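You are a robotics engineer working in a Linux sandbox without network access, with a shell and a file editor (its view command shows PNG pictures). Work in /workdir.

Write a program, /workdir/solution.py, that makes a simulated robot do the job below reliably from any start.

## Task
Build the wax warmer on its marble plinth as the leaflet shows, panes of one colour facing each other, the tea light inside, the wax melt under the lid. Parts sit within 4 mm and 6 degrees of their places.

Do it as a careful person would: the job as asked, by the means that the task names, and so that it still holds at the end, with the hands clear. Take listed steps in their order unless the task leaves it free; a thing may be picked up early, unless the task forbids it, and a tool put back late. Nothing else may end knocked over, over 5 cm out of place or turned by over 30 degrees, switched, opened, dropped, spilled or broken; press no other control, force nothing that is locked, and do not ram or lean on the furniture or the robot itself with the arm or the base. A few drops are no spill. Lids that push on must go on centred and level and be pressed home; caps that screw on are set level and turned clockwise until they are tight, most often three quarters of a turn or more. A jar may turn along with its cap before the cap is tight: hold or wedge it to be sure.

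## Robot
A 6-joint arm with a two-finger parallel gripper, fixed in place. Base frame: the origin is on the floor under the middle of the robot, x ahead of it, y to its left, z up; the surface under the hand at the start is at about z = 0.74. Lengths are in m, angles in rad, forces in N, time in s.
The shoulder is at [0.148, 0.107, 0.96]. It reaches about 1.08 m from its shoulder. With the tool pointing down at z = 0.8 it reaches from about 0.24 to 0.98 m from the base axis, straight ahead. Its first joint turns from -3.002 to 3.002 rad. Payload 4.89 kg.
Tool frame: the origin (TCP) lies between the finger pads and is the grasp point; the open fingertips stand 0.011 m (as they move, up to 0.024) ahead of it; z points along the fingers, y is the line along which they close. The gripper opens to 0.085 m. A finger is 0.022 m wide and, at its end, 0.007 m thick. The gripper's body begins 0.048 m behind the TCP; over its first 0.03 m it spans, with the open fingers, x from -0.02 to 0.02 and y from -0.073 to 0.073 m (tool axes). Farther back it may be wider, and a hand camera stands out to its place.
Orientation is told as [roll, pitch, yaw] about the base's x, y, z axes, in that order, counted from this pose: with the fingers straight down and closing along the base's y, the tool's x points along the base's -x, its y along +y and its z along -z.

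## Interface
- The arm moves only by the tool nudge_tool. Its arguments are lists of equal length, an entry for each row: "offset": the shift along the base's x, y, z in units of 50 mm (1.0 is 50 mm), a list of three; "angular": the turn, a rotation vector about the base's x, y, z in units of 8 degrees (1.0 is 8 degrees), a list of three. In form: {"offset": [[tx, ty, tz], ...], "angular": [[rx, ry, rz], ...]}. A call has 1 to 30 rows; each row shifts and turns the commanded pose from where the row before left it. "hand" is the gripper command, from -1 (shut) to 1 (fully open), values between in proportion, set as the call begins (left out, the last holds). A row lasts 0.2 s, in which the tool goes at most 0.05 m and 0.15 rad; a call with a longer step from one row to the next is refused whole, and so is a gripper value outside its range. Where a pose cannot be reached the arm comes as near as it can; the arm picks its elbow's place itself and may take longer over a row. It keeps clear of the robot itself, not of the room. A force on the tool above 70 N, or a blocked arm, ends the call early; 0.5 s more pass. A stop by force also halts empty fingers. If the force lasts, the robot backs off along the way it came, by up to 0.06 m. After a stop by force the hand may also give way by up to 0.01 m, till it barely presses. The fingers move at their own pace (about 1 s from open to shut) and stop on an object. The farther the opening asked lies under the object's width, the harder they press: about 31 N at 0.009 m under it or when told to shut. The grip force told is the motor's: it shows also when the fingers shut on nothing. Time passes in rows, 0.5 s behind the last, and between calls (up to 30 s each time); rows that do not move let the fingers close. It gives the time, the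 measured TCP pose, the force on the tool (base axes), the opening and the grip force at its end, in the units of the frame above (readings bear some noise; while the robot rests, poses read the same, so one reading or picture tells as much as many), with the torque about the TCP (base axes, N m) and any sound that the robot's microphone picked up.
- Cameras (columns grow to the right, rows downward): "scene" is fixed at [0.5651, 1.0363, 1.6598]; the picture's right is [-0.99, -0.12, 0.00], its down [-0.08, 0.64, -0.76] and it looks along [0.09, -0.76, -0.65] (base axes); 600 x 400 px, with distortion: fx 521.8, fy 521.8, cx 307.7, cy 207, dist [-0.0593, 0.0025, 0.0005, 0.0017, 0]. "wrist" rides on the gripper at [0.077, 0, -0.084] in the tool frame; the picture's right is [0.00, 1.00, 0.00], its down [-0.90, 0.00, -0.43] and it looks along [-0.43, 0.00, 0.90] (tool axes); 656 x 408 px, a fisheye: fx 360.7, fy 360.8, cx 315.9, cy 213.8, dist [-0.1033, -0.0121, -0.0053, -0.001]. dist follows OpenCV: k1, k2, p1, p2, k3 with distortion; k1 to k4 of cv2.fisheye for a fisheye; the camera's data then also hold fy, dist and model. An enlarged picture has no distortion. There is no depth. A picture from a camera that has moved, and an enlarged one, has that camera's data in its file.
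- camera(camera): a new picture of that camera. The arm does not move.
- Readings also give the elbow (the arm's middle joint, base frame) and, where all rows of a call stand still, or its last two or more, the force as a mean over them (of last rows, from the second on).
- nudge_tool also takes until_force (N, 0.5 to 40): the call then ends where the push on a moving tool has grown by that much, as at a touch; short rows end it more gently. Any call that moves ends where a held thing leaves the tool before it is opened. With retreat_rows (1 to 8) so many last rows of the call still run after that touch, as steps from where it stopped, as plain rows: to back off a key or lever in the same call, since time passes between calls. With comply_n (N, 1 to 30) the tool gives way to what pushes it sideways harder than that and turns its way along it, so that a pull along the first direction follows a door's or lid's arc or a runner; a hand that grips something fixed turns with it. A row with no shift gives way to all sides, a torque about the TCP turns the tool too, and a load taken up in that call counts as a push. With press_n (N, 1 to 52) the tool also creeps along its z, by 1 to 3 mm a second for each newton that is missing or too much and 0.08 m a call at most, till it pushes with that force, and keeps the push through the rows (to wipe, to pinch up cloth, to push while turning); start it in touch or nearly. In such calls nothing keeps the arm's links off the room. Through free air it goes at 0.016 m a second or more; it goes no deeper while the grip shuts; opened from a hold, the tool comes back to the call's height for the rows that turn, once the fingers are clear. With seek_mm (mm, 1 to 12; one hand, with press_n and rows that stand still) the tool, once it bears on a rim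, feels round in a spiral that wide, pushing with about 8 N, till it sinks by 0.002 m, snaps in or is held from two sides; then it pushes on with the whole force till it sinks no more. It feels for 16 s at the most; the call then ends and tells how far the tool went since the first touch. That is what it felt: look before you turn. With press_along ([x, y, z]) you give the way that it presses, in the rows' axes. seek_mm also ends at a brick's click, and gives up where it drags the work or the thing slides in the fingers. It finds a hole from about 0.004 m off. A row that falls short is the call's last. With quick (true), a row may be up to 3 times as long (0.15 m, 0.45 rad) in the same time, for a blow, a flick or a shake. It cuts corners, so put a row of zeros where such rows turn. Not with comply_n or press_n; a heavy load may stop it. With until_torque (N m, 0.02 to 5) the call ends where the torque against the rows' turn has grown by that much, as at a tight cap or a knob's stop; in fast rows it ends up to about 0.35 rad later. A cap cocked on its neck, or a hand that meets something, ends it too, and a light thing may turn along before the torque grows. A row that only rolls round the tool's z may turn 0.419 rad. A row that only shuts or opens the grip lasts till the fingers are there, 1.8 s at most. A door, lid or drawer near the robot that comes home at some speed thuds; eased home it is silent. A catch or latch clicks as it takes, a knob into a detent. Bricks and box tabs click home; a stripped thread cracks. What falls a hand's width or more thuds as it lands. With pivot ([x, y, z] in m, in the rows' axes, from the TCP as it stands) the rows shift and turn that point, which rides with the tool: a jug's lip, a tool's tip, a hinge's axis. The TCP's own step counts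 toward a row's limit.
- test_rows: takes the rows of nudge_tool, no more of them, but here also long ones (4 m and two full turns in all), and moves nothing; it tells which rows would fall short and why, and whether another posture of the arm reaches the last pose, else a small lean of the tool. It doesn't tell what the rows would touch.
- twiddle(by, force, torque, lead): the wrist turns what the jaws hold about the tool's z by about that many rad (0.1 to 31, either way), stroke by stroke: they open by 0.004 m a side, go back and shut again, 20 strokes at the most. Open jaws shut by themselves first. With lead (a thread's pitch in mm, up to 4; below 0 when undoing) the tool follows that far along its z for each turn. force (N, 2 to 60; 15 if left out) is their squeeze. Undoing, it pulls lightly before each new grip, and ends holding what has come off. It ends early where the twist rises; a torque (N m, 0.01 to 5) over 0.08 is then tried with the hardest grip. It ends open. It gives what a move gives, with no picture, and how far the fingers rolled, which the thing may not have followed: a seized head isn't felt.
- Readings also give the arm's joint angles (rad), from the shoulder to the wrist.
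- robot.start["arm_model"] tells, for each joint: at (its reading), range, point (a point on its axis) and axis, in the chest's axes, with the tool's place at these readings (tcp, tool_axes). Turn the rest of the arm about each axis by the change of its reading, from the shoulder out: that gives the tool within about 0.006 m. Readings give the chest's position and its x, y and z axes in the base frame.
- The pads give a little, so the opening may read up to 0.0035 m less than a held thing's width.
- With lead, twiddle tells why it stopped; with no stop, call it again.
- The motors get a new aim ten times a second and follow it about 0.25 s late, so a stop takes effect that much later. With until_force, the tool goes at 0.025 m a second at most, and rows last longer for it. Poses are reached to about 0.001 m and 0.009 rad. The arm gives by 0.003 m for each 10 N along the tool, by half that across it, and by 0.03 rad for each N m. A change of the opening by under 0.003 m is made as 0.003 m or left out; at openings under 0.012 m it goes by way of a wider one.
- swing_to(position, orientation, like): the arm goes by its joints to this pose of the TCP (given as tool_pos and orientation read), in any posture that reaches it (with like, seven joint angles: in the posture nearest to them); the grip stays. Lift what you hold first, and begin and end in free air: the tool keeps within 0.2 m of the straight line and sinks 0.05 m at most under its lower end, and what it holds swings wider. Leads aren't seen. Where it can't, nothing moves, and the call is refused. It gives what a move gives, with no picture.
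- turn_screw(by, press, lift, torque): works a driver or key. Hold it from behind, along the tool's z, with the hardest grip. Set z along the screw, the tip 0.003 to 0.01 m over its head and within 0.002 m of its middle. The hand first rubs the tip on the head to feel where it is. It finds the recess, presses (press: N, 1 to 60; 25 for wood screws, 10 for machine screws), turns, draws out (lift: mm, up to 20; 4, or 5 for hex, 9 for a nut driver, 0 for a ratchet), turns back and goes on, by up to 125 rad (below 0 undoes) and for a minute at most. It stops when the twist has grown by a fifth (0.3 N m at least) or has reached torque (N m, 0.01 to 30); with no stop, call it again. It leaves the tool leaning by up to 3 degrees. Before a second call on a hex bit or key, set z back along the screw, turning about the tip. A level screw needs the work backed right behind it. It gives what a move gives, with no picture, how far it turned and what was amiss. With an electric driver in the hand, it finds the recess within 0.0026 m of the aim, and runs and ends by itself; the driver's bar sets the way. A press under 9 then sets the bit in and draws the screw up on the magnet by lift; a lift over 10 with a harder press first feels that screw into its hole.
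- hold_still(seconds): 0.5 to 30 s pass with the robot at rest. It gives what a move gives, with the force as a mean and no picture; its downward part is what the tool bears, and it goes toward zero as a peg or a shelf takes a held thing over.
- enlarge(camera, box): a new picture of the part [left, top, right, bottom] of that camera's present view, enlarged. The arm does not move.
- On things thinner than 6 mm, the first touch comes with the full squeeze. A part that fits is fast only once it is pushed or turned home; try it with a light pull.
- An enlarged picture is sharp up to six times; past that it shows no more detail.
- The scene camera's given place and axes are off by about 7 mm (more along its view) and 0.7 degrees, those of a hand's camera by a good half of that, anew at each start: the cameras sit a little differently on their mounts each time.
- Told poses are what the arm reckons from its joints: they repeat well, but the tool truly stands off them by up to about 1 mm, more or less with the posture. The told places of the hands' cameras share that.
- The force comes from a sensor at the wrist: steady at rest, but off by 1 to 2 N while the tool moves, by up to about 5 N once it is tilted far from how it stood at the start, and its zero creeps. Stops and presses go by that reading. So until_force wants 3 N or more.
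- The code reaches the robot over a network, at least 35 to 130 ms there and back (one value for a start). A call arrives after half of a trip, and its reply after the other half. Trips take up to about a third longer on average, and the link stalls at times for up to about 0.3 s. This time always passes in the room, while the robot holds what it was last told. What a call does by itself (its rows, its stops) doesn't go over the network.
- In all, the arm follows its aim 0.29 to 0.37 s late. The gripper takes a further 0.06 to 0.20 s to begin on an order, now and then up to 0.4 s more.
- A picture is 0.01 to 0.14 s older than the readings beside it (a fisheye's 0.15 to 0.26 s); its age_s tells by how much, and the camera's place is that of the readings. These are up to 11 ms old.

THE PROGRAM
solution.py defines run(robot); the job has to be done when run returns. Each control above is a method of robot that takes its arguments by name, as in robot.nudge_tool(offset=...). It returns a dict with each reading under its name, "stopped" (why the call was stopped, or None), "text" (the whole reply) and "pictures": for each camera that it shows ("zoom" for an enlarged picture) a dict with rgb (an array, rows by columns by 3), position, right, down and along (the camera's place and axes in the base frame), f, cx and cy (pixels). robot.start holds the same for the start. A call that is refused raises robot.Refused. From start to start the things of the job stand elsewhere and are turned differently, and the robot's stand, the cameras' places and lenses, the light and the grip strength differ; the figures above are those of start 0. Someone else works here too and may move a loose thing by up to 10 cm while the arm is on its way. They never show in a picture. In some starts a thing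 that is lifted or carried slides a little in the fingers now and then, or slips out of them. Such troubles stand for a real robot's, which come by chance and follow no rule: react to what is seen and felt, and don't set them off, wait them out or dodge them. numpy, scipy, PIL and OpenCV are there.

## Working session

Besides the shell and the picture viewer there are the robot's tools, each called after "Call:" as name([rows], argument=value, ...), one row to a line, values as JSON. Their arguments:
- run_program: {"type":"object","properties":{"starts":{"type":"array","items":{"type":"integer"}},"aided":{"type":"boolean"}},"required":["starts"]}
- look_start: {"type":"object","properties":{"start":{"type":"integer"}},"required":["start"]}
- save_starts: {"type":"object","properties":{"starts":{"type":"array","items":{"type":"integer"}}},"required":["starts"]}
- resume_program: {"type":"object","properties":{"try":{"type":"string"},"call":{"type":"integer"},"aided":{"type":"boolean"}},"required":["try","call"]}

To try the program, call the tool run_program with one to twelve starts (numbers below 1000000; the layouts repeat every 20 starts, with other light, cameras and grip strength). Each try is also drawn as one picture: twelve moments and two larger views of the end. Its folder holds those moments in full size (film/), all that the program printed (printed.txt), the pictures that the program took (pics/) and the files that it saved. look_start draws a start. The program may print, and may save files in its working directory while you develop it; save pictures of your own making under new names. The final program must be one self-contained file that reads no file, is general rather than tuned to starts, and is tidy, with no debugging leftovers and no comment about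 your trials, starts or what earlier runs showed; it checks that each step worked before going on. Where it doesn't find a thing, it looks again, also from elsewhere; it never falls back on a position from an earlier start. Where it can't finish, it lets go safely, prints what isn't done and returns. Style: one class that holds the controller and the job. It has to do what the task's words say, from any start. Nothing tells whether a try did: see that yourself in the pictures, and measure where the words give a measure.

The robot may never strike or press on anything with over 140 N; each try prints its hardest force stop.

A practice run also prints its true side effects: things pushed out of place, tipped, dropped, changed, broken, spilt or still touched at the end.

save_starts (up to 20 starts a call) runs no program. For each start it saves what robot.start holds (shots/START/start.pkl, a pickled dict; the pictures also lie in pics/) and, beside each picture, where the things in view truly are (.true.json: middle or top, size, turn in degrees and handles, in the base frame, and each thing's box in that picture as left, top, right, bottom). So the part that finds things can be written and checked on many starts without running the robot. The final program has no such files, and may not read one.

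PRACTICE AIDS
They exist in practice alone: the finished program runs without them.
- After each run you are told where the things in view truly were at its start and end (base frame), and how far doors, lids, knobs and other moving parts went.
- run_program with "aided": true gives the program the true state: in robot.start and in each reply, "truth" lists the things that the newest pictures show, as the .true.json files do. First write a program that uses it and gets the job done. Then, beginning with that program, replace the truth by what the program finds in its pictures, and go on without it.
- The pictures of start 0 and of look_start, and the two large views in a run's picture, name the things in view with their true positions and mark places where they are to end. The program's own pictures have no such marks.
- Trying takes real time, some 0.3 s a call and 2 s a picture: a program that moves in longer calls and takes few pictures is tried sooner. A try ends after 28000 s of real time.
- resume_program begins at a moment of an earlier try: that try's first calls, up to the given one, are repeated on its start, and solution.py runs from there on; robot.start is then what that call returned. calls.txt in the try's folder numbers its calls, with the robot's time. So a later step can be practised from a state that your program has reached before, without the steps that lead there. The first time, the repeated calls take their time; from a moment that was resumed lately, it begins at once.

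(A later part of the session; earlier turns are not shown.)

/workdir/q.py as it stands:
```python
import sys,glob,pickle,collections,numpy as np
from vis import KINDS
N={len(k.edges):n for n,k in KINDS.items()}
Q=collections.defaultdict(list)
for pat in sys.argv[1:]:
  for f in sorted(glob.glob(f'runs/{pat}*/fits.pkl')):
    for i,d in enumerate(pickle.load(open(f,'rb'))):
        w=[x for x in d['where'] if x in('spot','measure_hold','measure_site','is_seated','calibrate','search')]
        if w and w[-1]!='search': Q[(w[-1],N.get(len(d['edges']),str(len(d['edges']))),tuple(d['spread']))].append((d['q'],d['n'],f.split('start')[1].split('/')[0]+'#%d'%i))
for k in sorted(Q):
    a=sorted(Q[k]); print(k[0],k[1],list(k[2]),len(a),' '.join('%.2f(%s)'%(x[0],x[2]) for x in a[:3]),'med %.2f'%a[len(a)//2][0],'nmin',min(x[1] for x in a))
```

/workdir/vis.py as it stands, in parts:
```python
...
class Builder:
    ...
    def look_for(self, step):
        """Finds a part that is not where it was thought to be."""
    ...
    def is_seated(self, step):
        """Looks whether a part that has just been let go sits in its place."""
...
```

View /workdir/v24.png

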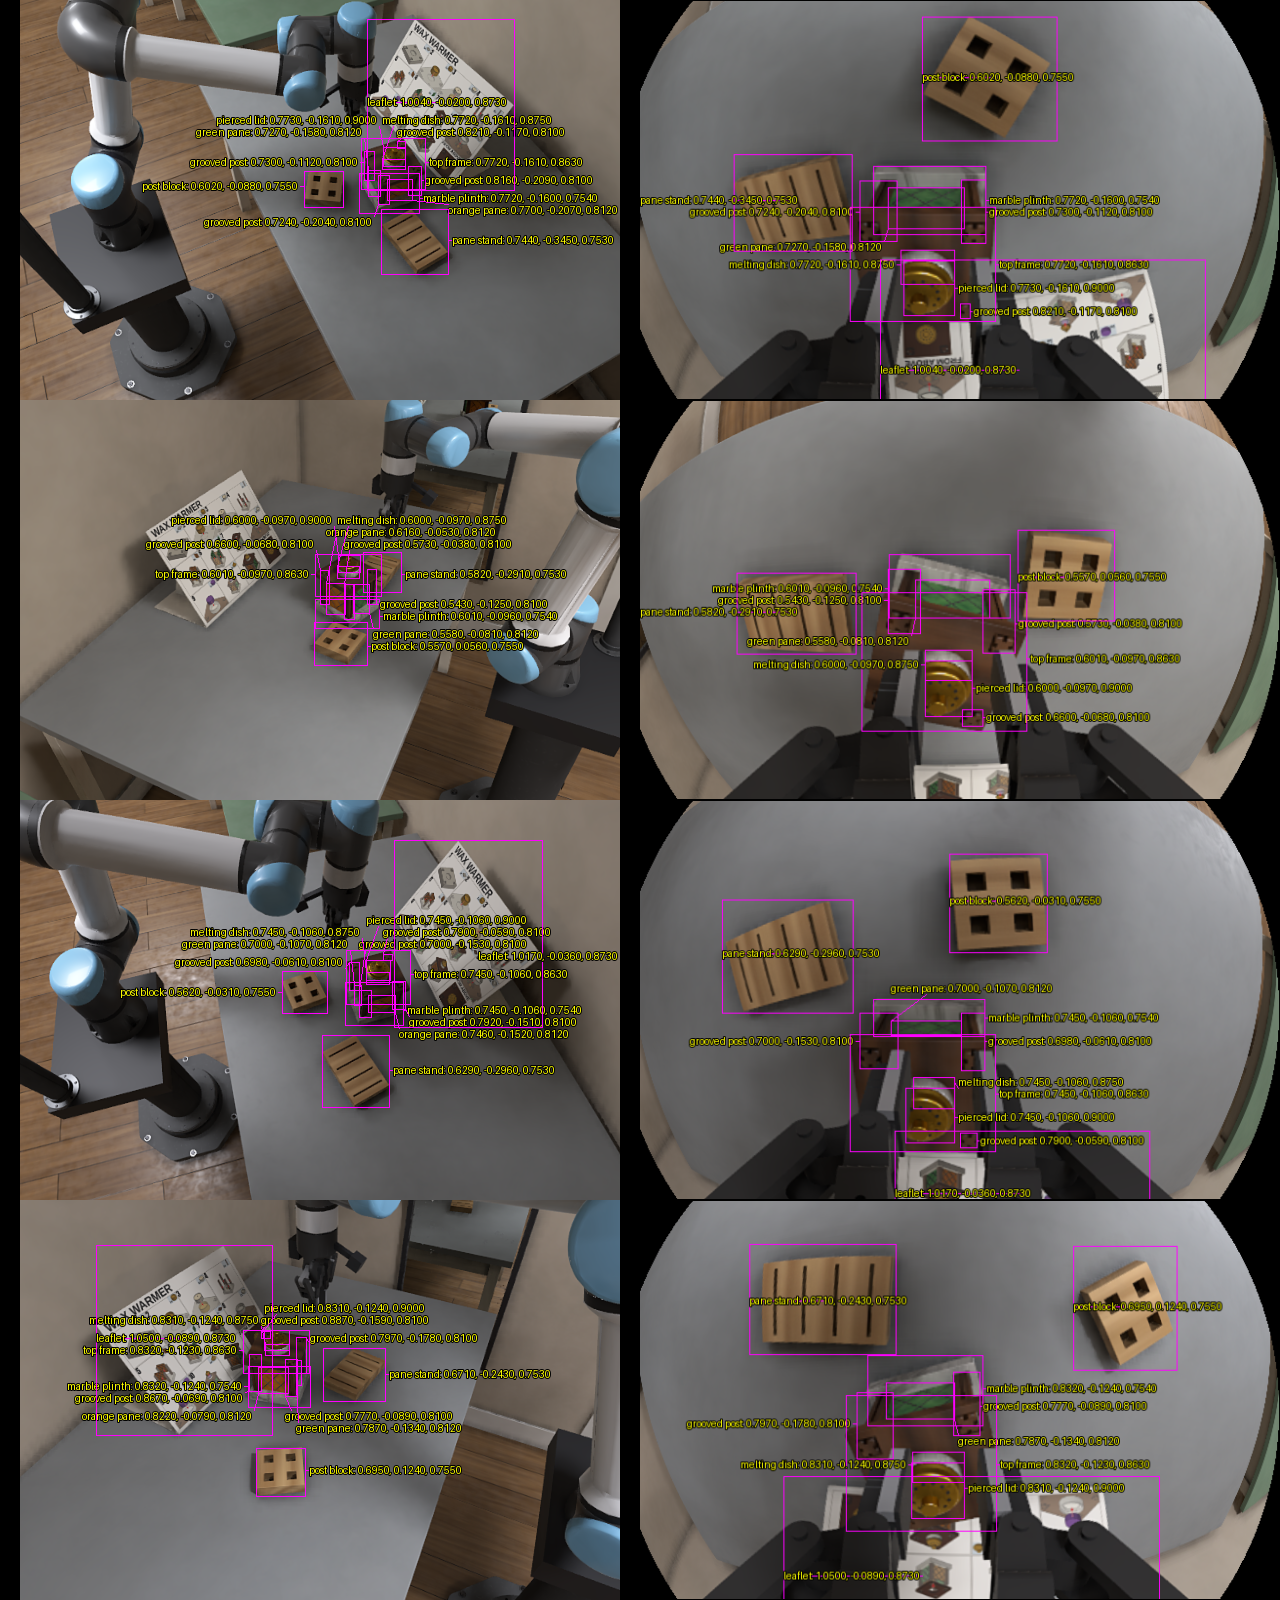

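Call:
run_program(starts=[76,77,78,79,80,81,82,83,84,85,86,87])

```text
start 76: the program ran to its end; ended at 654 s after 308 calls; force stops 0; side effects: none; picture: runs/025_start76/film.png
truly, at the start (base frame, m): marble plinth middle [0.801, -0.15, 0.754], turned -141.0 degrees; grooved post middle [0.567, -0.065, 0.81], turned -64.0 degrees; grooved post middle [0.588, -0.108, 0.81], turned -64.0 degrees; grooved post middle [0.611, -0.044, 0.81], turned -64.0 degrees; grooved post middle [0.631, -0.087, 0.81], turned -64.0 degrees; orange pane middle [0.703, -0.31, 0.792], turned -14.0 degrees; green pane middle [0.693, -0.348, 0.792], turned -14.0 degrees; orange pane middle [0.683, -0.387, 0.792], turned -14.0 degrees; green pane middle [0.673, -0.426, 0.792], turned -14.0 degrees; top frame middle [0.647, 0.165, 0.747], turned 82.0 degrees; candle cup middle [0.832, -0.383, 0.751], turned -35.0 degrees; cream tea light middle [0.483, -0.487, 0.747], turned -72.0 degrees; melting dish middle [0.712, -0.576, 0.753], turned 177.0 degrees; wax melt middle [0.519, -0.255, 0.749], turned -125.0 degrees; pierced lid middle [0.559, 0.356, 0.759], turned 131.0 degrees; post block middle [0.599, -0.076, 0.755], turned -64.0 degrees
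truly, at the end (base frame, m): marble plinth middle [0.801, -0.15, 0.754], turned -141.0 degrees; grooved post middle [0.736, -0.142, 0.81], turned 39.0 degrees; grooved post middle [0.794, -0.215, 0.81], turned -52.0 degrees; grooved post middle [0.808, -0.085, 0.81], turned -51.0 degrees; grooved post middle [0.865, -0.157, 0.81], turned -50.0 degrees; orange pane middle [0.772, -0.113, 0.812], turned 38.0 degrees; green pane middle [0.764, -0.178, 0.812], turned -52.0 degrees; top frame middle [0.801, -0.149, 0.863], turned 129.0 degrees; melting dish middle [0.801, -0.149, 0.875], turned -159.0 degrees; pierced lid middle [0.801, -0.149, 0.9], turned 125.0 degrees; post block middle [0.599, -0.076, 0.755], turned -64.0 degrees; pane stand middle [0.688, -0.368, 0.753], turned -14.0 degrees; leaflet middle [1.016, -0.234, 0.873], turned -90.0 degrees
Trying again: the candle cup has left the fingers.
Trying again: the top frame is not where it was.

start 77: the program ran to its end; ended at 632 s after 300 calls; force stops 0; side effects: none; picture: runs/025_start77/film.png
truly, at the start (base frame, m): marble plinth middle [0.836, -0.114, 0.754], turned -103.0 degrees; grooved post middle [0.565, 0.038, 0.81], turned -120.0 degrees; grooved post middle [0.541, -0.004, 0.81], turned -120.0 degrees; grooved post middle [0.607, 0.013, 0.81], turned -120.0 degrees; grooved post middle [0.582, -0.028, 0.81], turned -120.0 degrees; orange pane middle [0.667, -0.106, 0.792], turned 8.0 degrees; green pane middle [0.672, -0.146, 0.792], turned 8.0 degrees; orange pane middle [0.678, -0.186, 0.792], turned 8.0 degrees; green pane middle [0.683, -0.225, 0.792], turned 8.0 degrees; top frame middle [0.779, 0.156, 0.747], turned -79.0 degrees; candle cup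 middle [0.636, -0.579, 0.751], turned 60.0 degrees; cream tea light middle [0.541, -0.16, 0.747], turned 103.0 degrees; melting dish middle [0.791, -0.298, 0.753], turned -88.0 degrees; wax melt middle [0.631, -0.366, 0.749], turned -68.0 degrees; pierced lid middle [0.525, 0.301, 0.759], turned 10.0 degrees; pane stand middle [0.675, -0.166, 0.753], turned 8.0 degrees
truly, at the end (base frame, m): marble plinth middle [0.836, -0.114, 0.754], turned -103.0 degrees; grooved post middle [0.801, -0.057, 0.81], turned 167.0 degrees; grooved post middle [0.78, -0.148, 0.81], turned -103.0 degrees; grooved post middle [0.891, -0.079, 0.81], turned -103.0 degrees; grooved post middle [0.869, -0.169, 0.81], turned -103.0 degrees; green pane middle [0.791, -0.101, 0.812], turned 77.0 degrees; orange pane middle [0.846, -0.069, 0.812], turned -14.0 degrees; green pane middle [0.88, -0.123, 0.812], turned 76.0 degrees; top frame middle [0.835, -0.112, 0.863], turned -103.0 degrees; melting dish middle [0.835, -0.112, 0.875], turned -87.0 degrees; pierced lid middle [0.835, -0.112, 0.9], turned 11.0 degrees; pane stand middle [0.675, -0.166, 0.753], turned 8.0 degrees; post block middle [0.574, 0.005, 0.755], turned -120.0 degrees; leaflet middle [1.086, -0.054, 0.873], turned -96.0 degrees
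Trying again: the post has left the fingers.

start 78: the program ran to its end; ended at 563 s after 268 calls; force stops 0; side effects: none; picture: runs/025_start78/film.png
truly, at the start (base frame, m): marble plinth middle [0.442, -0.091, 0.754], turned 180.0 degrees; grooved post middle [0.547, 0.102, 0.81], turned -87.0 degrees; grooved post middle [0.549, 0.054, 0.81], turned -87.0 degrees; grooved post middle [0.595, 0.104, 0.81], turned -87.0 degrees; grooved post middle [0.597, 0.056, 0.81], turned -87.0 degrees; orange pane middle [0.638, -0.137, 0.792], turned 13.0 degrees; green pane middle [0.647, -0.176, 0.792], turned 13.0 degrees; orange pane middle [0.656, -0.215, 0.792], turned 13.0 degrees; green pane middle [0.665, -0.254, 0.792], turned 13.0 degrees; top frame middle [0.724, 0.058, 0.747], turned -109.0 degrees; candle cup middle [0.482, -0.408, 0.751], turned -53.0 degrees; cream tea light middle [0.592, -0.429, 0.747], turned -124.0 degrees; melting dish middle [0.687, -0.463, 0.753], turned 13.0 degrees; wax melt middle [0.631, -0.342, 0.749], turned -139.0 degrees; pierced lid middle [0.721, 0.371, 0.759], turned -27.0 degrees; post block middle [0.572, 0.079, 0.755], turned -87.0 degrees
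truly, at the end (base frame, m): marble plinth middle [0.442, -0.091, 0.754], turned 180.0 degrees; grooved post middle [0.396, -0.045, 0.81], turned -1.0 degrees; grooved post middle [0.395, -0.137, 0.81], turned -90.0 degrees; grooved post middle [0.488, -0.046, 0.81], turned -90.0 degrees; grooved post middle [0.488, -0.138, 0.81], turned -90.0 degrees; orange pane middle [0.442, -0.138, 0.812], turned -1.0 degrees; green pane middle [0.395, -0.092, 0.812], turned 90.0 degrees; top frame middle [0.441, -0.093, 0.863], turned -91.0 degrees; melting dish middle [0.441, -0.093, 0.875], turned 12.0 degrees; pierced lid middle [0.441, -0.093, 0.9], turned -29.0 degrees; post block middle [0.572, 0.079, 0.755], turned -87.0 degrees

start 79: the program ran to its end; ended at 638 s after 302 calls; force stops 0; side effects: none; picture: runs/025_start79/film.png
truly, at the start (base frame, m): marble plinth middle [0.423, -0.047, 0.754], turned 96.0 degrees; grooved post middle [0.548, 0.097, 0.81], turned -81.0 degrees; grooved post middle [0.556, 0.049, 0.81], turned -81.0 degrees; grooved post middle [0.596, 0.104, 0.81], turned -81.0 degrees; grooved post middle [0.603, 0.057, 0.81], turned -81.0 degrees; orange pane middle [0.66, -0.084, 0.792], turned -32.0 degrees; green pane middle [0.639, -0.118, 0.792], turned -32.0 degrees; orange pane middle [0.618, -0.152, 0.792], turned -32.0 degrees; green pane middle [0.597, -0.186, 0.792], turned -32.0 degrees; top frame middle [0.657, 0.244, 0.747], turned -8.0 degrees; candle cup middle [0.511, -0.364, 0.751], turned 146.0 degrees; cream tea light middle [0.663, -0.337, 0.747], turned 173.0 degrees; melting dish middle [0.585, -0.466, 0.753], turned 112.0 degrees; wax melt middle [0.282, -0.245, 0.749], turned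 138.0 degrees; pierced lid middle [0.49, 0.41, 0.759], turned 130.0 degrees; post block middle [0.576, 0.077, 0.755], turned -81.0 degrees
truly, at the end (base frame, m): marble plinth middle [0.423, -0.047, 0.754], turned 96.0 degrees; grooved post middle [0.373, -0.006, 0.81], turned 6.0 degrees; grooved post middle [0.383, -0.098, 0.81], turned -84.0 degrees; grooved post middle [0.464, 0.004, 0.81], turned -83.0 degrees; grooved post middle [0.474, -0.088, 0.81], turned -82.0 degrees; green pane middle [0.377, -0.051, 0.812], turned -84.0 degrees; orange pane middle [0.429, -0.093, 0.812], turned 6.0 degrees; top frame middle [0.424, -0.048, 0.863], turned 6.0 degrees; melting dish middle [0.424, -0.048, 0.875], turned 120.0 degrees; pierced lid middle [0.425, -0.047, 0.9], turned 136.0 degrees; post block middle [0.576, 0.077, 0.755], turned -81.0 degrees; pane stand middle [0.629, -0.135, 0.753], turned -32.0 degrees
Trying again: the green pane has left the fingers.

start 80: the program ran to its end; ended at 621 s after 290 calls; force stops 0; side effects: none; picture: runs/025_start80/film.png
truly, at the start (base frame, m): marble plinth middle [0.599, -0.003, 0.754], turned -107.0 degrees; grooved post middle [0.799, 0.057, 0.81], turned -96.0 degrees; grooved post middle [0.794, 0.009, 0.81], turned -96.0 degrees; grooved post middle [0.847, 0.052, 0.81], turned -96.0 degrees; grooved post middle [0.842, 0.004, 0.81], turned -96.0 degrees; orange pane middle [0.727, -0.133, 0.792], turned -6.0 degrees; green pane middle [0.723, -0.173, 0.792], turned -6.0 degrees; orange pane middle [0.718, -0.213, 0.792], turned -6.0 degrees; green pane middle [0.714, -0.253, 0.792], turned -6.0 degrees; top frame middle [0.796, 0.243, 0.747], turned 0.0 degrees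; candle cup middle [0.841, -0.182, 0.751], turned -55.0 degrees; cream tea light middle [0.608, -0.326, 0.747], turned -103.0 degrees; melting dish middle [0.772, -0.363, 0.753], turned 82.0 degrees; wax melt middle [0.845, -0.475, 0.749], turned -151.0 degrees; pierced lid middle [0.772, 0.398, 0.759], turned 169.0 degrees; pane stand middle [0.72, -0.193, 0.753], turned -6.0 degrees
truly, at the end (base frame, m): marble plinth middle [0.599, -0.003, 0.754], turned -107.0 degrees; grooved post middle [0.569, 0.055, 0.81], turned 163.0 degrees; grooved post middle [0.542, -0.033, 0.81], turned -106.0 degrees; grooved post middle [0.657, 0.028, 0.81], turned -107.0 degrees; grooved post middle [0.63, -0.06, 0.81], turned -106.0 degrees; orange pane middle [0.613, 0.042, 0.812], turned -17.0 degrees; green pane middle [0.555, 0.011, 0.812], turned 73.0 degrees; green pane middle [0.643, -0.016, 0.812], turned 73.0 degrees; top frame middle [0.599, -0.003, 0.863], turned -17.0 degrees; melting dish middle [0.598, -0.002, 0.875], turned 80.0 degrees; pierced lid middle [0.598, -0.003, 0.9], turned 167.0 degrees; pane stand middle [0.72, -0.193, 0.753], turned -6.0 degrees

start 81: the program ran to its end; ended at 586 s after 278 calls; force stops 0; side effects: none; picture: runs/025_start81/film.png
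truly, at the start (base frame, m): marble plinth middle [0.811, -0.029, 0.754], turned 96.0 degrees; grooved post middle [0.548, 0.081, 0.81], turned -73.0 degrees; grooved post middle [0.562, 0.035, 0.81], turned -73.0 degrees; grooved post middle [0.594, 0.095, 0.81], turned -73.0 degrees; grooved post middle [0.608, 0.049, 0.81], turned -73.0 degrees; orange pane middle [0.73, -0.19, 0.792], turned -12.0 degrees; green pane middle [0.722, -0.229, 0.792], turned -12.0 degrees; orange pane middle [0.714, -0.268, 0.792], turned -12.0 degrees; green pane middle [0.706, -0.308, 0.792], turned -12.0 degrees; top frame middle [0.639, 0.272, 0.747], turned 36.0 degrees; candle cup middle [0.579, -0.062, 0.751], turned -78.0 degrees; cream tea light middle [0.547, -0.301, 0.747], turned -10.0 degrees; melting dish middle [0.443, -0.107, 0.753], turned -3.0 degrees; wax melt middle [0.714, -0.456, 0.749], turned -170.0 degrees; pierced lid middle [0.61, 0.458, 0.759], turned -76.0 degrees; pane stand middle [0.718, -0.249, 0.753], turned -12.0 degrees
truly, at the end (base frame, m): marble plinth middle [0.811, -0.029, 0.754], turned 96.0 degrees; grooved post middle [0.76, 0.012, 0.81], turned 6.0 degrees; grooved post middle [0.77, -0.079, 0.81], turned -84.0 degrees; grooved post middle [0.852, 0.022, 0.81], turned -84.0 degrees; grooved post middle [0.862, -0.07, 0.81], turned -82.0 degrees; orange pane middle [0.816, -0.075, 0.812], turned 6.0 degrees; green pane middle [0.766, -0.034, 0.812], turned -84.0 degrees; top frame middle [0.812, -0.029, 0.863], turned 6.0 degrees; melting dish middle [0.812, -0.029, 0.875], turned 4.0 degrees; pierced lid middle [0.812, -0.029, 0.9], turned -70.0 degrees; post block middle [0.578, 0.065, 0.755], turned -73.0 degrees; pane stand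 middle [0.718, -0.249, 0.753], turned -12.0 degrees; leaflet middle [1.079, -0.078, 0.873], turned -89.0 degrees

start 82: the program ran to its end; ended at 582 s after 279 calls; force stops 0; side effects: none; picture: runs/025_start82/film.png
truly, at the start (base frame, m): marble plinth middle [0.712, -0.001, 0.754], turned 64.0 degrees; grooved post middle [0.693, 0.181, 0.81], turned -67.0 degrees; grooved post middle [0.712, 0.137, 0.81], turned -67.0 degrees; grooved post middle [0.738, 0.2, 0.81], turned -67.0 degrees; grooved post middle [0.756, 0.156, 0.81], turned -67.0 degrees; orange pane middle [0.552, -0.032, 0.792], turned -14.0 degrees; green pane middle [0.542, -0.07, 0.792], turned -14.0 degrees; orange pane middle [0.532, -0.109, 0.792], turned -14.0 degrees; green pane middle [0.522, -0.148, 0.792], turned -14.0 degrees; top frame middle [0.617, 0.419, 0.747], turned 147.0 degrees; candle cup middle [0.796, -0.245, 0.751], turned -142.0 degrees; cream tea light middle [0.451, -0.467, 0.747], turned 126.0 degrees; melting dish middle [0.665, -0.509, 0.753], turned 13.0 degrees; wax melt middle [0.666, -0.297, 0.749], turned -19.0 degrees; pierced lid middle [0.477, 0.123, 0.759], turned 146.0 degrees; post block middle [0.725, 0.169, 0.755], turned -67.0 degrees
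truly, at the end (base frame, m): marble plinth middle [0.712, -0.001, 0.754], turned 64.0 degrees; grooved post middle [0.69, 0.06, 0.81], turned -25.0 degrees; grooved post middle [0.65, -0.023, 0.81], turned -118.0 degrees; grooved post middle [0.773, 0.02, 0.81], turned -115.0 degrees; grooved post middle [0.733, -0.063, 0.81], turned -116.0 degrees; orange pane middle [0.692, -0.044, 0.812], turned -26.0 degrees; green pane middle [0.671, 0.018, 0.812], turned 65.0 degrees; green pane middle [0.754, -0.022, 0.812], turned 64.0 degrees; top frame middle [0.711, -0.001, 0.863], turned 155.0 degrees; melting dish middle [0.712, -0.001, 0.875], turned 2.0 degrees; pierced lid middle [0.712, -0.001, 0.9], turned 151.0 degrees; pane stand middle [0.537, -0.09, 0.753], turned -15.0 degrees; post block middle [0.725, 0.169, 0.755], turned -67.0 degrees

start 83: the program ran to its end; ended at 570 s after 284 calls; force stops 0; side effects: none; picture: runs/025_start83/film.png
truly, at the start (base frame, m): marble plinth middle [0.583, -0.098, 0.754], turned 179.0 degrees; grooved post middle [0.612, 0.111, 0.81], turned -89.0 degrees; grooved post middle [0.613, 0.063, 0.81], turned -89.0 degrees; grooved post middle [0.66, 0.112, 0.81], turned -89.0 degrees; grooved post middle [0.661, 0.064, 0.81], turned -89.0 degrees; orange pane middle [0.511, -0.258, 0.792], turned 30.0 degrees; green pane middle [0.531, -0.293, 0.792], turned 30.0 degrees; orange pane middle [0.551, -0.328, 0.792], turned 30.0 degrees; green pane middle [0.571, -0.362, 0.792], turned 30.0 degrees; top frame middle [0.406, -0.022, 0.747], turned 2.0 degrees; candle cup middle [0.676, -0.235, 0.751], turned 150.0 degrees; cream tea light middle [0.719, -0.351, 0.747], turned -77.0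 degrees; melting dish middle [0.645, -0.502, 0.753], turned -68.0 degrees; wax melt middle [0.536, -0.464, 0.749], turned 133.0 degrees; pierced lid middle [0.557, 0.308, 0.759], turned -30.0 degrees; post block middle [0.637, 0.087, 0.755], turned -89.0 degrees
truly, at the end (base frame, m): marble plinth middle [0.583, -0.098, 0.754], turned 179.0 degrees; grooved post middle [0.537, -0.051, 0.81], turned -1.0 degrees; grooved post middle [0.536, -0.143, 0.81], turned -91.0 degrees; grooved post middle [0.629, -0.053, 0.81], turned -91.0 degrees; grooved post middle [0.628, -0.145, 0.81], turned -91.0 degrees; orange pane middle [0.584, -0.052, 0.812], turned -2.0 degrees; green pane middle [0.537, -0.096, 0.812], turned 89.0 degrees; top frame middle [0.583, -0.098, 0.863], turned -1.0 degrees; melting dish middle [0.583, -0.098, 0.875], turned -68.0 degrees; pierced lid middle [0.583, -0.098, 0.9], turned -32.0 degrees; post block middle [0.637, 0.087, 0.755], turned -89.0 degrees; pane stand middle [0.54, -0.31, 0.753], turned 30.0 degrees; leaflet middle [0.848, -0.009, 0.873], turned -93.0 degrees

start 84: the program ran to its end; ended at 593 s after 273 calls; force stops 0; side effects: none; picture: runs/025_start84/film.png
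truly, at the start (base frame, m): marble plinth middle [0.81, 0.02, 0.754], turned 5.0 degrees; grooved post middle [0.576, 0.042, 0.81], turned -66.0 degrees; grooved post middle [0.596, -0.002, 0.81], turned -66.0 degrees; grooved post middle [0.62, 0.061, 0.81], turned -66.0 degrees; grooved post middle [0.639, 0.018, 0.81], turned -66.0 degrees; orange pane middle [0.516, -0.115, 0.792], turned -18.0 degrees; green pane middle [0.503, -0.153, 0.792], turned -18.0 degrees; orange pane middle [0.49, -0.191, 0.792], turned -18.0 degrees; green pane middle [0.478, -0.229, 0.792], turned -18.0 degrees; top frame middle [0.433, 0.326, 0.747], turned 59.0 degrees; candle cup middle [0.669, -0.515, 0.751], turned -96.0 degrees; cream tea light middle [0.782, -0.204, 0.747], turned -7.0 degrees; melting dish middle [0.73, -0.348, 0.753], turned -149.0 degrees; wax melt middle [0.584, -0.366, 0.749], turned -1.0 degrees; pierced lid middle [0.644, 0.238, 0.759], turned 113.0 degrees; post block middle [0.608, 0.03, 0.755], turned -66.0 degrees
truly, at the end (base frame, m): marble plinth middle [0.81, 0.02, 0.754], turned 5.0 degrees; grooved post middle [0.761, 0.062, 0.81], turned 5.0 degrees; grooved post middle [0.768, -0.03, 0.81], turned -86.0 degrees; grooved post middle [0.852, 0.069, 0.81], turned -84.0 degrees; grooved post middle [0.86, -0.022, 0.81], turned -86.0 degrees; orange pane middle [0.814, -0.026, 0.812], turned 5.0 degrees; green pane middle [0.764, 0.016, 0.812], turned -86.0 degrees; top frame middle [0.811, 0.02, 0.863], turned 94.0 degrees; melting dish middle [0.811, 0.02, 0.875], turned -146.0 degrees; pierced lid middle [0.811, 0.021, 0.9], turned 117.0 degrees; post block middle [0.608, 0.03, 0.755], turned -66.0 degrees; leaflet middle [1.004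, -0.069, 0.873], turned -88.0 degrees; pane stand middle [0.497, -0.172, 0.753], turned -18.0 degrees

start 85: the program ran to its end; ended at 573 s after 275 calls; force stops 0; side effects: none; picture: runs/025_start85/film.png
truly, at the start (base frame, m): marble plinth middle [0.828, -0.136, 0.754], turned -87.0 degrees; grooved post middle [0.577, -0.009, 0.81], turned -77.0 degrees; grooved post middle [0.588, -0.056, 0.81], turned -77.0 degrees; grooved post middle [0.624, 0.001, 0.81], turned -77.0 degrees; grooved post middle [0.635, -0.046, 0.81], turned -77.0 degrees; orange pane middle [0.737, -0.28, 0.792], turned 29.0 degrees; green pane middle [0.756, -0.315, 0.792], turned 29.0 degrees; orange pane middle [0.776, -0.35, 0.792], turned 29.0 degrees; green pane middle [0.795, -0.385, 0.792], turned 29.0 degrees; top frame middle [0.636, 0.145, 0.747], turned -118.0 degrees; candle cup middle [0.632, -0.22, 0.751], turned -56.0 degrees; cream tea light middle [0.6, -0.377, 0.747], turned 58.0 degrees; melting dish middle [0.793, -0.491, 0.753], turned -64.0 degrees; wax melt middle [0.504, -0.586, 0.749], turned 39.0 degrees; pierced lid middle [0.564, 0.321, 0.759], turned -22.0 degrees; pane stand middle [0.766, -0.332, 0.753], turned 29.0 degrees
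truly, at the end (base frame, m): marble plinth middle [0.828, -0.136, 0.754], turned -87.0 degrees; grooved post middle [0.779, -0.093, 0.81], turned 4.0 degrees; grooved post middle [0.785, -0.185, 0.81], turned -87.0 degrees; grooved post middle [0.871, -0.088, 0.81], turned -88.0 degrees; grooved post middle [0.876, -0.179, 0.81], turned -85.0 degrees; green pane middle [0.783, -0.139, 0.812], turned -87.0 degrees; orange pane middle [0.825, -0.09, 0.812], turned 3.0 degrees; top frame middle [0.827, -0.136, 0.863], turned -87.0 degrees; melting dish middle [0.827, -0.136, 0.875], turned -60.0 degrees; pierced lid middle [0.827, -0.137, 0.9], turned -19.0 degrees; post block middle [0.606, -0.027, 0.755], turned -77.0 degrees; pane stand middle [0.766, -0.332, 0.753], turned 29.0 degrees; leaflet middle [1.081, -0.112, 0.873], turned -99.0 degrees

start 86: the program ran to its end; ended at 564 s after 275 calls; force stops 0; side effects: none; picture: runs/025_start86/film.png
truly, at the start (base frame, m): marble plinth middle [0.772, -0.16, 0.754], turned -93.0 degrees; grooved post middle [0.594, -0.054, 0.81], turned -122.0 degrees; grooved post middle [0.569, -0.095, 0.81], turned -122.0 degrees; grooved post middle [0.635, -0.079, 0.81], turned -122.0 degrees; grooved post middle [0.61, -0.12, 0.81], turned -122.0 degrees; orange pane middle [0.738, -0.285, 0.792], turned 6.0 degrees; green pane middle [0.742, -0.325, 0.792], turned 6.0 degrees; orange pane middle [0.746, -0.365, 0.792], turned 6.0 degrees; green pane middle [0.75, -0.405, 0.792], turned 6.0 degrees; top frame middle [0.576, 0.133, 0.747], turned -158.0 degrees; candle cup middle [0.889, -0.322, 0.751], turned 9.0 degrees; cream tea light middle [0.701, -0.636, 0.747], turned 171.0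 degrees; melting dish middle [0.569, -0.503, 0.753], turned 5.0 degrees; wax melt middle [0.622, -0.376, 0.749], turned -90.0 degrees; pierced lid middle [0.721, 0.302, 0.759], turned -14.0 degrees; post block middle [0.602, -0.087, 0.755], turned -122.0 degrees
truly, at the end (base frame, m): marble plinth middle [0.772, -0.16, 0.754], turned -93.0 degrees; grooved post middle [0.729, -0.111, 0.81], turned 178.0 degrees; grooved post middle [0.724, -0.203, 0.81], turned -93.0 degrees; grooved post middle [0.821, -0.117, 0.81], turned -93.0 degrees; grooved post middle [0.815, -0.209, 0.81], turned -93.0 degrees; orange pane middle [0.77, -0.206, 0.812], turned -4.0 degrees; green pane middle [0.727, -0.158, 0.812], turned 86.0 degrees; top frame middle [0.773, -0.159, 0.863], turned 177.0 degrees; melting dish middle [0.772, -0.159, 0.875], turned 3.0 degrees; pierced lid middle [0.772, -0.159, 0.9], turned -17.0 degrees; post block middle [0.602, -0.087, 0.755], turned -122.0 degrees; pane stand middle [0.744, -0.344, 0.753], turned 6.0 degrees; leaflet middle [1.004, -0.019, 0.873], turned -84.0 degrees

start 87: the program ran to its end; ended at 582 s after 272 calls; force stops 0; side effects: none; picture: runs/025_start87/film.png
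truly, at the start (base frame, m): marble plinth middle [0.626, 0.003, 0.754], turned 178.0 degrees; grooved post middle [0.648, 0.174, 0.81], turned -73.0 degrees; grooved post middle [0.662, 0.128, 0.81], turned -73.0 degrees; grooved post middle [0.694, 0.188, 0.81], turned -73.0 degrees; grooved post middle [0.708, 0.142, 0.81], turned -73.0 degrees; orange pane middle [0.625, -0.129, 0.792], turned -7.0 degrees; green pane middle [0.621, -0.168, 0.792], turned -7.0 degrees; orange pane middle [0.616, -0.208, 0.792], turned -7.0 degrees; green pane middle [0.612, -0.248, 0.792], turned -7.0 degrees; top frame middle [0.693, 0.337, 0.747], turned -19.0 degrees; candle cup middle [0.441, -0.096, 0.751], turned 45.0 degrees; cream tea light middle [0.801, -0.396, 0.747], turned 130.0 degrees; melting dish middle [0.783, -0.144, 0.753], turned -141.0 degrees; wax melt middle [0.826, -0.294, 0.749], turned 103.0 degrees; pierced lid middle [0.413, 0.287, 0.759], turned -140.0 degrees
truly, at the end (base frame, m): marble plinth middle [0.626, 0.003, 0.754], turned 178.0 degrees; grooved post middle [0.581, 0.051, 0.81], turned -1.0 degrees; grooved post middle [0.578, -0.041, 0.81], turned -91.0 degrees; grooved post middle [0.674, 0.048, 0.81], turned -93.0 degrees; grooved post middle [0.67, -0.044, 0.81], turned -92.0 degrees; orange pane middle [0.625, -0.042, 0.812], turned -2.0 degrees; green pane middle [0.58, 0.004, 0.812], turned 88.0 degrees; top frame middle [0.626, 0.003, 0.863], turned -2.0 degrees; melting dish middle [0.625, 0.002, 0.875], turned -144.0 degrees; pierced lid middle [0.625, 0.002, 0.9], turned -143.0 degrees; pane stand middle [0.619, -0.188, 0.753], turned -6.0 degrees; post block middle [0.678, 0.158, 0.755], turned -73.0 degrees
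```

```bash
cd /workdir && cat > an.sh <<'E'
#!/bin/bash
for d in runs/$1_start*; do echo "== $(basename $d)"; grep -E "RAISES|lower .*False|is_seated.*False|SOUND|look_for.*tilt|set_down|drag_clear|Traceback|seek .*False|spot .*False" $d/log.txt | cut -c1-140; done
E
chmod +x an.sh; ./an.sh 025; python q.py 025 2>&1 | tail -40
```

```text
== 025_start76
  76.8 travel RAISES the candle cup has left the fingers
  76.8 put RAISES the candle cup has left the fingers
  98.3   look_for candle cup ([828.0, -258.0, 751.5, -0.0, -0.0, -4.0], 'tilt 0', None) cpu 0.7
 491.1   spot top frame (False, [646.0, 166.0, 740.0, 0.0, 0.0, -9.0]) cpu 0.4
 491.1 approach RAISES the top frame is not where it was
 512.6   look_for top frame ([708.0, 138.0, 747.0, 0.0, 0.0, -9.0], 'tilt 0', None) cpu 1.8
== 025_start77
 215.4 travel RAISES the post has left the fingers
 215.4 put RAISES the post has left the fingers
 250.4   look_for post ([691.4, -14.1, 802.0, 0.0, 0.0, 109.3], 'tilt 0', None) cpu 17.7
== 025_start78
== 025_start79
 363.8 travel RAISES the green pane has left the fingers
 363.8 put RAISES the green pane has left the fingers
 397.2   look_for green pane ([638.3, -116.9, 791.6, -0.1, -0.2, -31.7], 'tilt 0', 'pane stand') cpu 18.3
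== 025_start80
 275.8   lower post False cpu 0.0
 286.7   lower post False cpu 0.0
== 025_start81
== 025_start82
 156.7   lower post False cpu 0.0
 273.3   lower post False cpu 0.0
== 025_start83
  86.7   lower candle cup False cpu 0.0
== 025_start84
== 025_start85
== 025_start86
== 025_start87
  87.0   lower candle cup False cpu 0.0
is_seated wax melt [4, 4, 0, 0, 0, 0] 12 0.80(81#99) 0.80(83#102) 0.84(87#102) med 0.86 nmin 44
measure_hold 312 [2, 1, 0, 1, 1.5, 1] 46 0.74(78#79) 0.78(86#65) 0.80(78#58) med 0.94 nmin 117
measure_hold 312 [8, 1, 22, 1, 1, 1] 48 0.83(83#59) 0.85(86#63) 0.87(83#66) med 0.94 nmin 117
measure_hold 312 [12, 1, 22, 1, 20, 1] 48 0.83(83#60) 0.87(78#78) 0.87(86#64) med 0.94 nmin 117
measure_hold candle cup [2, 1, 0, 0, 0, 0] 14 0.60(78#17) 0.78(86#17) 0.79(83#21) med 0.85 nmin 161
measure_hold candle cup [8, 1, 22, 0, 1, 0] 14 0.90(83#19) 0.91(85#15) 0.91(86#15) med 0.94 nmin 161
measure_hold candle cup [12, 1, 22, 0, 20, 0] 14 0.90(83#20) 0.91(86#16) 0.91(85#16) med 0.94 nmin 161
measure_hold lid [2, 1, 0, 0, 0, 0] 12 0.75(86#103) 0.76(78#103) 0.77(82#111) med 0.82 nmin 167
measure_hold lid [8, 1, 22, 0, 1, 0] 12 0.75(86#101) 0.78(82#109) 0.78(78#101) med 0.84 nmin 165
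measure_hold lid [12, 1, 22, 0, 20, 0] 12 0.73(86#102) 0.78(78#102) 0.79(82#110) med 0.85 nmin 164
measure_hold melting dish [2, 1, 0, 0, 0, 0] 12 0.79(76#91) 0.85(84#91) 0.86(86#91) med 0.89 nmin 200
measure_hold melting dish [8, 1, 22, 0, 1, 0] 12 0.87(82#97) 0.88(87#92) 0.90(84#89) med 0.92 nmin 200
measure_hold melting dish [12, 1, 22, 0, 20, 0] 12 0.87(82#98) 0.88(87#93) 0.90(84#90) med 0.92 nmin 200
measure_hold post [2, 1, 0, 1, 1.5, 1] 50 0.68(84#51) 0.69(82#48) 0.70(81#30) med 0.77 nmin 327
measure_hold post [8, 1, 22, 1, 1, 1] 52 0.69(82#46) 0.70(84#49) 0.70(82#28) med 0.79 nmin 328
measure_hold post [12, 1, 22, 1, 20, 1] 52 0.69(82#47) 0.70(84#50) 0.71(84#29) med 0.80 nmin 329
measure_hold tea light [2, 1, 0, 0, 0, 0] 10 0.74(78#23) 0.75(85#23) 0.78(77#23) med 0.82 nmin 144
measure_hold tea light [8, 1, 22, 0, 1, 0] 12 0.73(82#21) 0.75(78#21) 0.79(85#21) med 0.83 nmin 143
measure_hold tea light [12, 1, 22, 0, 20, 0] 12 0.76(87#26) 0.79(78#22) 0.81(81#22) med 0.83 nmin 143
measure_hold top frame [2, 1, 0, 1, 0, 1] 12 0.74(78#85) 0.77(79#114) 0.80(83#88) med 0.85 nmin 314
measure_hold top frame [8, 1, 22, 1, 1, 1] 12 0.83(83#86) 0.83(82#91) 0.84(78#83) med 0.89 nmin 316
measure_hold top frame [12, 1, 22, 1, 20, 1] 12 0.82(80#91) 0.83(78#84) 0.83(77#99) med 0.87 nmin 316
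measure_hold wax melt [2, 1, 0, 0, 0, 0] 12 0.72(81#97) 0.75(82#105) 0.77(87#100) med 0.81 nmin 74
measure_hold wax melt [8, 1, 22, 0, 1, 0] 12 0.87(84#95) 0.88(77#110) 0.88(85#95) med 0.91 nmin 73
measure_hold wax melt [12, 1, 22, 0, 20, 0] 12 0.90(77#111) 0.90(84#96) 0.92(80#103) med 0.95 nmin 73
measure_site 1554 [4, 4, 0, 0, 0, 1.5] 60 0.40(78#86) 0.52(83#62) 0.55(77#101) med 0.67 nmin 113
measure_site candle cup [4, 4, 0, 0, 0, 0] 12 0.72(78#24) 0.78(84#24) 0.79(83#27) med 0.83 nmin 107
measure_site melting dish [4, 4, 0, 0, 0, 0] 24 0.86(86#98) 0.87(85#98) 0.88(82#106) med 0.93 nmin 119
measure_site plinth [4, 4, 0, 0, 0, 1.5] 66 0.66(82#56) 0.66(80#45) 0.66(80#52) med 0.88 nmin 78
measure_site top frame [4, 4, 0, 0, 0, 1.5] 12 0.68(84#92) 0.81(81#92) 0.82(82#100) med 0.97 nmin 126
spot candle cup [10, 10, 0, 0, 0, 0] 13 0.86(86#14) 0.87(78#14) 0.90(76#14) med 0.91 nmin 161
spot lid [10, 10, 0, 0, 0, 0] 12 0.79(76#100) 0.79(86#100) 0.80(80#107) med 0.81 nmin 217
spot melting dish [10, 10, 0, 0, 0, 0] 12 0.83(78#88) 0.93(82#96) 0.93(81#88) med 0.95 nmin 205
spot pane [2, 2, 0, 2, 2, 3] 48 0.80(82#77) 0.85(84#76) 0.85(82#70) med 0.95 nmin 80
spot pane stand [8, 8, 0, 0, 0, 4] 48 0.71(84#54) 0.77(87#57) 0.78(86#68) med 0.91 nmin 170
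spot post [2, 2, 0, 2, 2, 3] 48 0.71(78#27) 0.76(84#27) 0.80(81#34) med 0.84 nmin 327
spot post block [8, 8, 0, 0, 0, 4] 48 0.75(76#27) 0.76(78#26) 0.76(79#26) med 0.83 nmin 92
spot tea light [10, 10, 0, 0, 0, 0] 12 0.81(76#21) 0.82(80#20) 0.83(77#20) med 0.90 nmin 151
spot top frame [10, 10, 2, 0, 0, 5] 13 0.10(76#81) 0.81(78#82) 0.81(82#90) med 0.86 nmin 367
spot wax melt [10, 10, 0, 0, 0, 0] 12 0.71(78#94) 0.73(79#123) 0.74(81#94) med 0.79 nmin 77
```

```bash
cd /workdir && for s in 80 82 83 87; do echo == $s; grep -B9 -A10 "lower .*False" runs/025_start$s/log.txt | cut -c1-150 | grep -v "12, 1, 22"| head -60; done
```

```text
== 80
 261.8 put post
 266.3   travel [542.2, -32.0, 918.0, -0.2, 0.3, -17.1] cpu 0.4
 266.3   fit#49 792 [8, 1, 22, 1, 1, 1] d [0.4, -0.7, 0.0, -0.3, 0.1, -1.2] q 0.83 n 379
 266.3   fit#51 792 [2.0, 1.0, 0.0, 1.0, 1.5, 1.0] d [-1.9, -0.8, 0.0, -0.3, 1.2, -1.0] q 0.80 n 376
 266.3   measure_hold (None, [-2.0, -0.8, -124.9, -0.3, 1.2, -1.0]) cpu 1.0
 266.3   fit#52 562 [4.0, 4.0, 0.0, 0.0, 0.0, 1.5] d [-0.1, -0.5, -0.0, -0.0, -0.0, 0.1] q 0.66 n 165
 272.7   settle [-0.4, -0.7, 0.5, -0.4, 0.1, 0.3] cpu 0.0
 274.6   feel (True, 'left', [0.7, 0.2, 23.7], 'F', [-0.3, -1.0, 0.6], [0.14, -0.07, 0.01]) cpu 0.0
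 275.8   lower post False cpu 0.0
 277.2   travel [541.2, -33.2, 917.7, 0.3, -0.9, -16.2] cpu 0.0
 277.2   fit#53 792 [8, 1, 22, 1, 1, 1] d [0.6, 0.4, -1.2, 0.1, 0.5, -0.0] q 0.77 n 381
 277.2   fit#55 792 [2.0, 1.0, 0.0, 1.0, 1.5, 1.0] d [-1.1, 0.3, 0.0, 0.1, 0.7, -0.0] q 0.72 n 384
 277.2   measure_hold (None, [-3.1, -0.5, -124.8, -0.2, 1.9, -1.0]) cpu 0.9
 277.2   fit#56 562 [4.0, 4.0, 0.0, 0.0, 0.0, 1.5] d [0.2, 0.1, 0.0, 0.0, -0.0, 0.0] q 0.69 n 161
 283.6   settle [0.4, 0.7, -0.1, 0.0, -0.1, 0.2] cpu 0.0
 285.5   feel (True, 'left', [1.5, -0.1, 23.6], 'F', [-0.1, -0.4, 0.4], [0.08, -0.02, 0.01]) cpu 0.0
 286.7   lower post False cpu 0.0
 288.1   travel [540.5, -32.6, 918.1, -0.1, -1.7, -15.6] cpu 0.0
 288.1   fit#57 792 [8, 1, 22, 1, 1, 1] d [2.5, -0.1, -1.0, 0.1, -0.9, -0.3] q 0.79 n 366
 288.1   measure_hold (None, [-0.6, -0.7, -125.9, -0.1, 1.0, -1.4]) cpu 0.6
 288.1   fit#59 562 [4.0, 4.0, 0.0, 0.0, 0.0, 1.5] d [-0.1, -0.2, -0.0, -0.0, -0.0, 0.0] q 0.69 n 170
 294.2   settle [-0.6, -0.3, -0.2, 0.2, 0.1, -0.3] cpu 0.0
 298.6   feel (False, 'left', [-0.1, -0.5, 2.8], 'F', [-1.0, 0.1, 7.2], [0.08, 0.1, 0.0]) cpu 0.0
 298.6   lower post True cpu 0.0
 300.8   set_opening (0.027, 0.0273, 0.0) cpu 0.0
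 303.3   fit#60 792 [3, 3, 4, 4, 4, 4] d [0.5, 0.6, 0.4, 0.1, -0.1, 0.5] q 0.90 n 362
== 82
 143.1 put post
 147.8   travel [773.4, 20.2, 917.0, -0.1, -0.3, -25.5] cpu 0.2
 147.8   fit#28 792 [8, 1, 22, 1, 1, 1] d [0.5, -0.9, 0.0, -0.4, 0.2, -0.3] q 0.70 n 354
 147.8   fit#30 792 [2.0, 1.0, 0.0, 1.0, 1.5, 1.0] d [-1.4, -0.6, 0.0, -0.3, 1.1, 0.0] q 0.71 n 357
 147.8   measure_hold (None, [-1.1, -0.6, -124.6, -0.3, 1.1, 0.0]) cpu 0.9
 147.8   fit#31 562 [4.0, 4.0, 0.0, 0.0, 0.0, 1.5] d [-0.2, 0.2, 0.0, -0.0, -0.0, -0.0] q 0.94 n 94
 153.8   settle [0.3, -0.3, 0.1, -0.1, -0.3, -0.2] cpu 0.0
 155.7   feel (True, 'left', [0.2, -0.0, 24.0], 'F', [0.5, -0.3, 1.5], [0.01, 0.02, 0.01]) cpu 0.0
 156.7   lower post False cpu 0.0
 158.0   travel [771.9, 20.9, 917.2, 0.2, -1.0, -25.4] cpu 0.0
 158.0   fit#32 792 [8, 1, 22, 1, 1, 1] d [1.8, 0.3, -0.4, -0.1, -0.6, 0.0] q 0.74 n 328
 158.0   fit#34 792 [2.0, 1.0, 0.0, 1.0, 1.5, 1.0] d [-0.4, 0.6, 0.0, 0.0, 0.3, 0.5] q 0.77 n 327
 158.0   measure_hold (None, [-1.6, 0.0, -124.6, -0.3, 1.4, 0.6]) cpu 1.1
 158.0   fit#35 562 [4.0, 4.0, 0.0, 0.0, 0.0, 1.5] d [-0.2, 0.2, -0.0, 0.0, 0.0, -0.0] q 0.93 n 92
 161.2   settle [-0.1, 0.1, -0.3, -0.0, 0.1, 0.2] cpu 0.0
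 165.9   feel (True, 'left', [0.3, -0.0, 3.9], 'F', [0.9, 0.0, 1.2], [-0.02, 0.09, 0.04]) cpu 0.0
 165.9   lower post True cpu 0.0
 167.7   set_opening (0.027, 0.0271, 0.1) cpu 0.0
--
 261.2 put post
 265.6   travel [650.6, -23.2, 916.3, -0.1, 0.0, -25.7] cpu 0.3
 265.6   fit#53 792 [8, 1, 22, 1, 1, 1] d [0.9, 0.1, -0.0, -0.0, 0.2, -0.1] q 0.71 n 333
 265.6   fit#55 792 [2.0, 1.0, 0.0, 1.0, 1.5, 1.0] d [-1.5, 0.4, 0.0, 0.1, 1.3, 0.1] q 0.74 n 331
 265.6   measure_hold (None, [-1.3, 0.4, -124.0, 0.1, 1.3, 0.1]) cpu 0.9
 265.6   fit#56 562 [4.0, 4.0, 0.0, 0.0, 0.0, 1.5] d [0.2, -0.1, -0.0, -0.0, -0.0, 0.1] q 0.66 n 160
 270.2   settle [-0.1, 0.0, 0.0, 0.1, -0.2, 0.0] cpu 0.0
 272.2   feel (True, 'left', [0.0, -0.3, 23.8], 'F', [0.1, -0.5, 0.3], [0.07, 0.03, 0.02]) cpu 0.0
 273.3   lower post False cpu 0.0
 274.7   travel [649.8, -22.3, 917.1, -0.3, -1.4, -25.6] cpu 0.0
 274.7   fit#57 792 [8, 1, 22, 1, 1, 1] d [0.4, 0.2, 0.5, -0.0, -0.5, 0.1] q 0.83 n 329
 274.7   fit#59 792 [2.0, 1.0, 0.0, 1.0, 1.5, 1.0] d [0.6, 0.1, 0.0, 0.0, -0.4, 0.0] q 0.82 n 330
 274.7   measure_hold (None, [-0.7, 0.5, -124.0, 0.1, 0.9, 0.1]) cpu 1.0
 274.7   fit#60 562 [4.0, 4.0, 0.0, 0.0, 0.0, 1.5] d [-0.0, 0.0, -0.0, -0.0, -0.0, 0.0] q 0.68 n 165
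 279.3   settle [0.2, -0.1, 0.2, 0.1, 0.1, 0.2] cpu 0.0
 283.7   feel (False, 'left', [0.1, -0.2, 3.8], 'F', [-1.6, 0.5, 9.4], [0.13, 0.2, 0.02]) cpu 0.0
 283.7   lower post True cpu 0.0
 285.8   set_opening (0.027, 0.0271, 0.1) cpu 0.0
== 83
  75.5 put candle cup
  77.9   travel [608.7, -98.1, 825.1, 0.2, 0.4, -0.8] cpu 0.1
  77.9   fit#15 204 [8, 1, 22, 0, 1, 0] d [0.8, 0.2, -0.8, 0.0, -0.8, 0.0] q 0.92 n 162
  77.9   fit#17 204 [2, 1, 0, 0, 0, 0] d [-0.1, 0.1, -0.0, 0.0, -0.0, 0.0] q 0.85 n 162
  77.9   measure_hold (None, [-0.3, 0.1, -31.7, 0.0, -0.0, 0.0]) cpu 1.0
  77.9   fit#18 562 [4.0, 4.0, 0.0, 0.0, 0.0, 1.5] d [-0.1, 0.0, -0.0, 0.0, 0.0, -0.0] q 0.94 n 118
  84.2   settle [0.8, -0.1, -0.0, -0.2, -0.0, 0.0] cpu 0.0
  85.6   feel (True, 'left', [0.5, -0.2, 8.6], 'F', [-1.4, 0.0, -1.0], [0.03, -0.08, 0.01]) cpu 0.0
  86.7   lower candle cup False cpu 0.0
  88.0   travel [608.0, -98.2, 824.8, 0.2, -0.4, -1.0] cpu 0.0
  88.0   fit#19 204 [8, 1, 22, 0, 1, 0] d [0.9, 0.0, -1.1, 0.0, -0.7, 0.0] q 0.90 n 162
  88.0   fit#21 204 [2, 1, 0, 0, 0, 0] d [-0.2, -0.0, -0.0, 0.0, 0.0, 0.0] q 0.79 n 162
  88.0   measure_hold (None, [-0.5, 0.1, -31.7, 0.0, 0.0, 0.0]) cpu 1.1
  88.0   fit#22 562 [4.0, 4.0, 0.0, 0.0, 0.0, 1.5] d [0.1, -0.2, -0.0, 0.0, 0.0, 0.0] q 0.95 n 115
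  94.2   settle [-1.0, -0.2, 0.2, -0.0, 0.1, 0.2] cpu 0.0
  96.4   feel (True, 'left', [-0.8, -0.0, 4.1], 'F', [-0.2, -0.2, 0.3], [0.01, -0.05, 0.01]) cpu 0.0
  96.4   lower candle cup True cpu 0.0
  98.1   set_opening (0.0546, 0.0548, 0.0) cpu 0.0
== 87
  74.3 put candle cup
  77.3   travel [652.3, 3.1, 823.7, -0.1, -0.1, -2.1] cpu 0.2
  77.3   fit#15 204 [8, 1, 22, 0, 1, 0] d [0.7, 0.7, -0.7, -0.0, -0.2, -0.0] q 0.95 n 162
  77.3   fit#17 204 [2, 1, 0, 0, 0, 0] d [0.1, 0.7, -0.0, -0.0, 0.0, 0.0] q 0.88 n 162
  77.3   measure_hold (None, [-0.4, 0.7, -30.9, -0.0, 0.0, 0.0]) cpu 1.0
  77.3   fit#18 562 [4.0, 4.0, 0.0, 0.0, 0.0, 1.5] d [0.3, 0.4, -0.0, 0.0, 0.0, 0.0] q 0.92 n 122
  83.8   settle [0.1, -0.7, -0.3, 0.0, -0.1, 0.3] cpu 0.0
  85.6   feel (True, 'left', [0.2, -0.5, 8.1], 'F', [-0.3, 0.4, -0.3], [0.01, 0.01, 0.0]) cpu 0.0
  87.0   lower candle cup False cpu 0.0
  88.4   travel [652.0, 1.6, 824.3, 0.4, 0.2, -2.2] cpu 0.0
  88.4   fit#19 204 [8, 1, 22, 0, 1, 0] d [0.8, -0.1, -0.8, -0.0, -0.3, -0.0] q 0.94 n 162
  88.4   fit#21 204 [2, 1, 0, 0, 0, 0] d [0.1, -0.2, -0.0, -0.0, 0.0, 0.0] q 0.84 n 162
  88.4   measure_hold (None, [-0.3, 0.5, -30.9, -0.0, 0.0, 0.0]) cpu 1.1
  88.4   fit#22 562 [4.0, 4.0, 0.0, 0.0, 0.0, 1.5] d [0.0, -0.0, -0.0, -0.0, 0.0, 0.0] q 0.90 n 116
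  94.9   settle [-0.5, 0.2, -0.0, -0.1, -0.2, -0.0] cpu 0.0
  97.2   feel (True, 'left', [-0.6, 0.4, 4.2], 'F', [0.1, -0.4, 0.5], [0.08, 0.02, 0.01]) cpu 0.0
  97.2   lower candle cup True cpu 0.0
  99.0   set_opening (0.0546, 0.0548, 0.0) cpu 0.0
```

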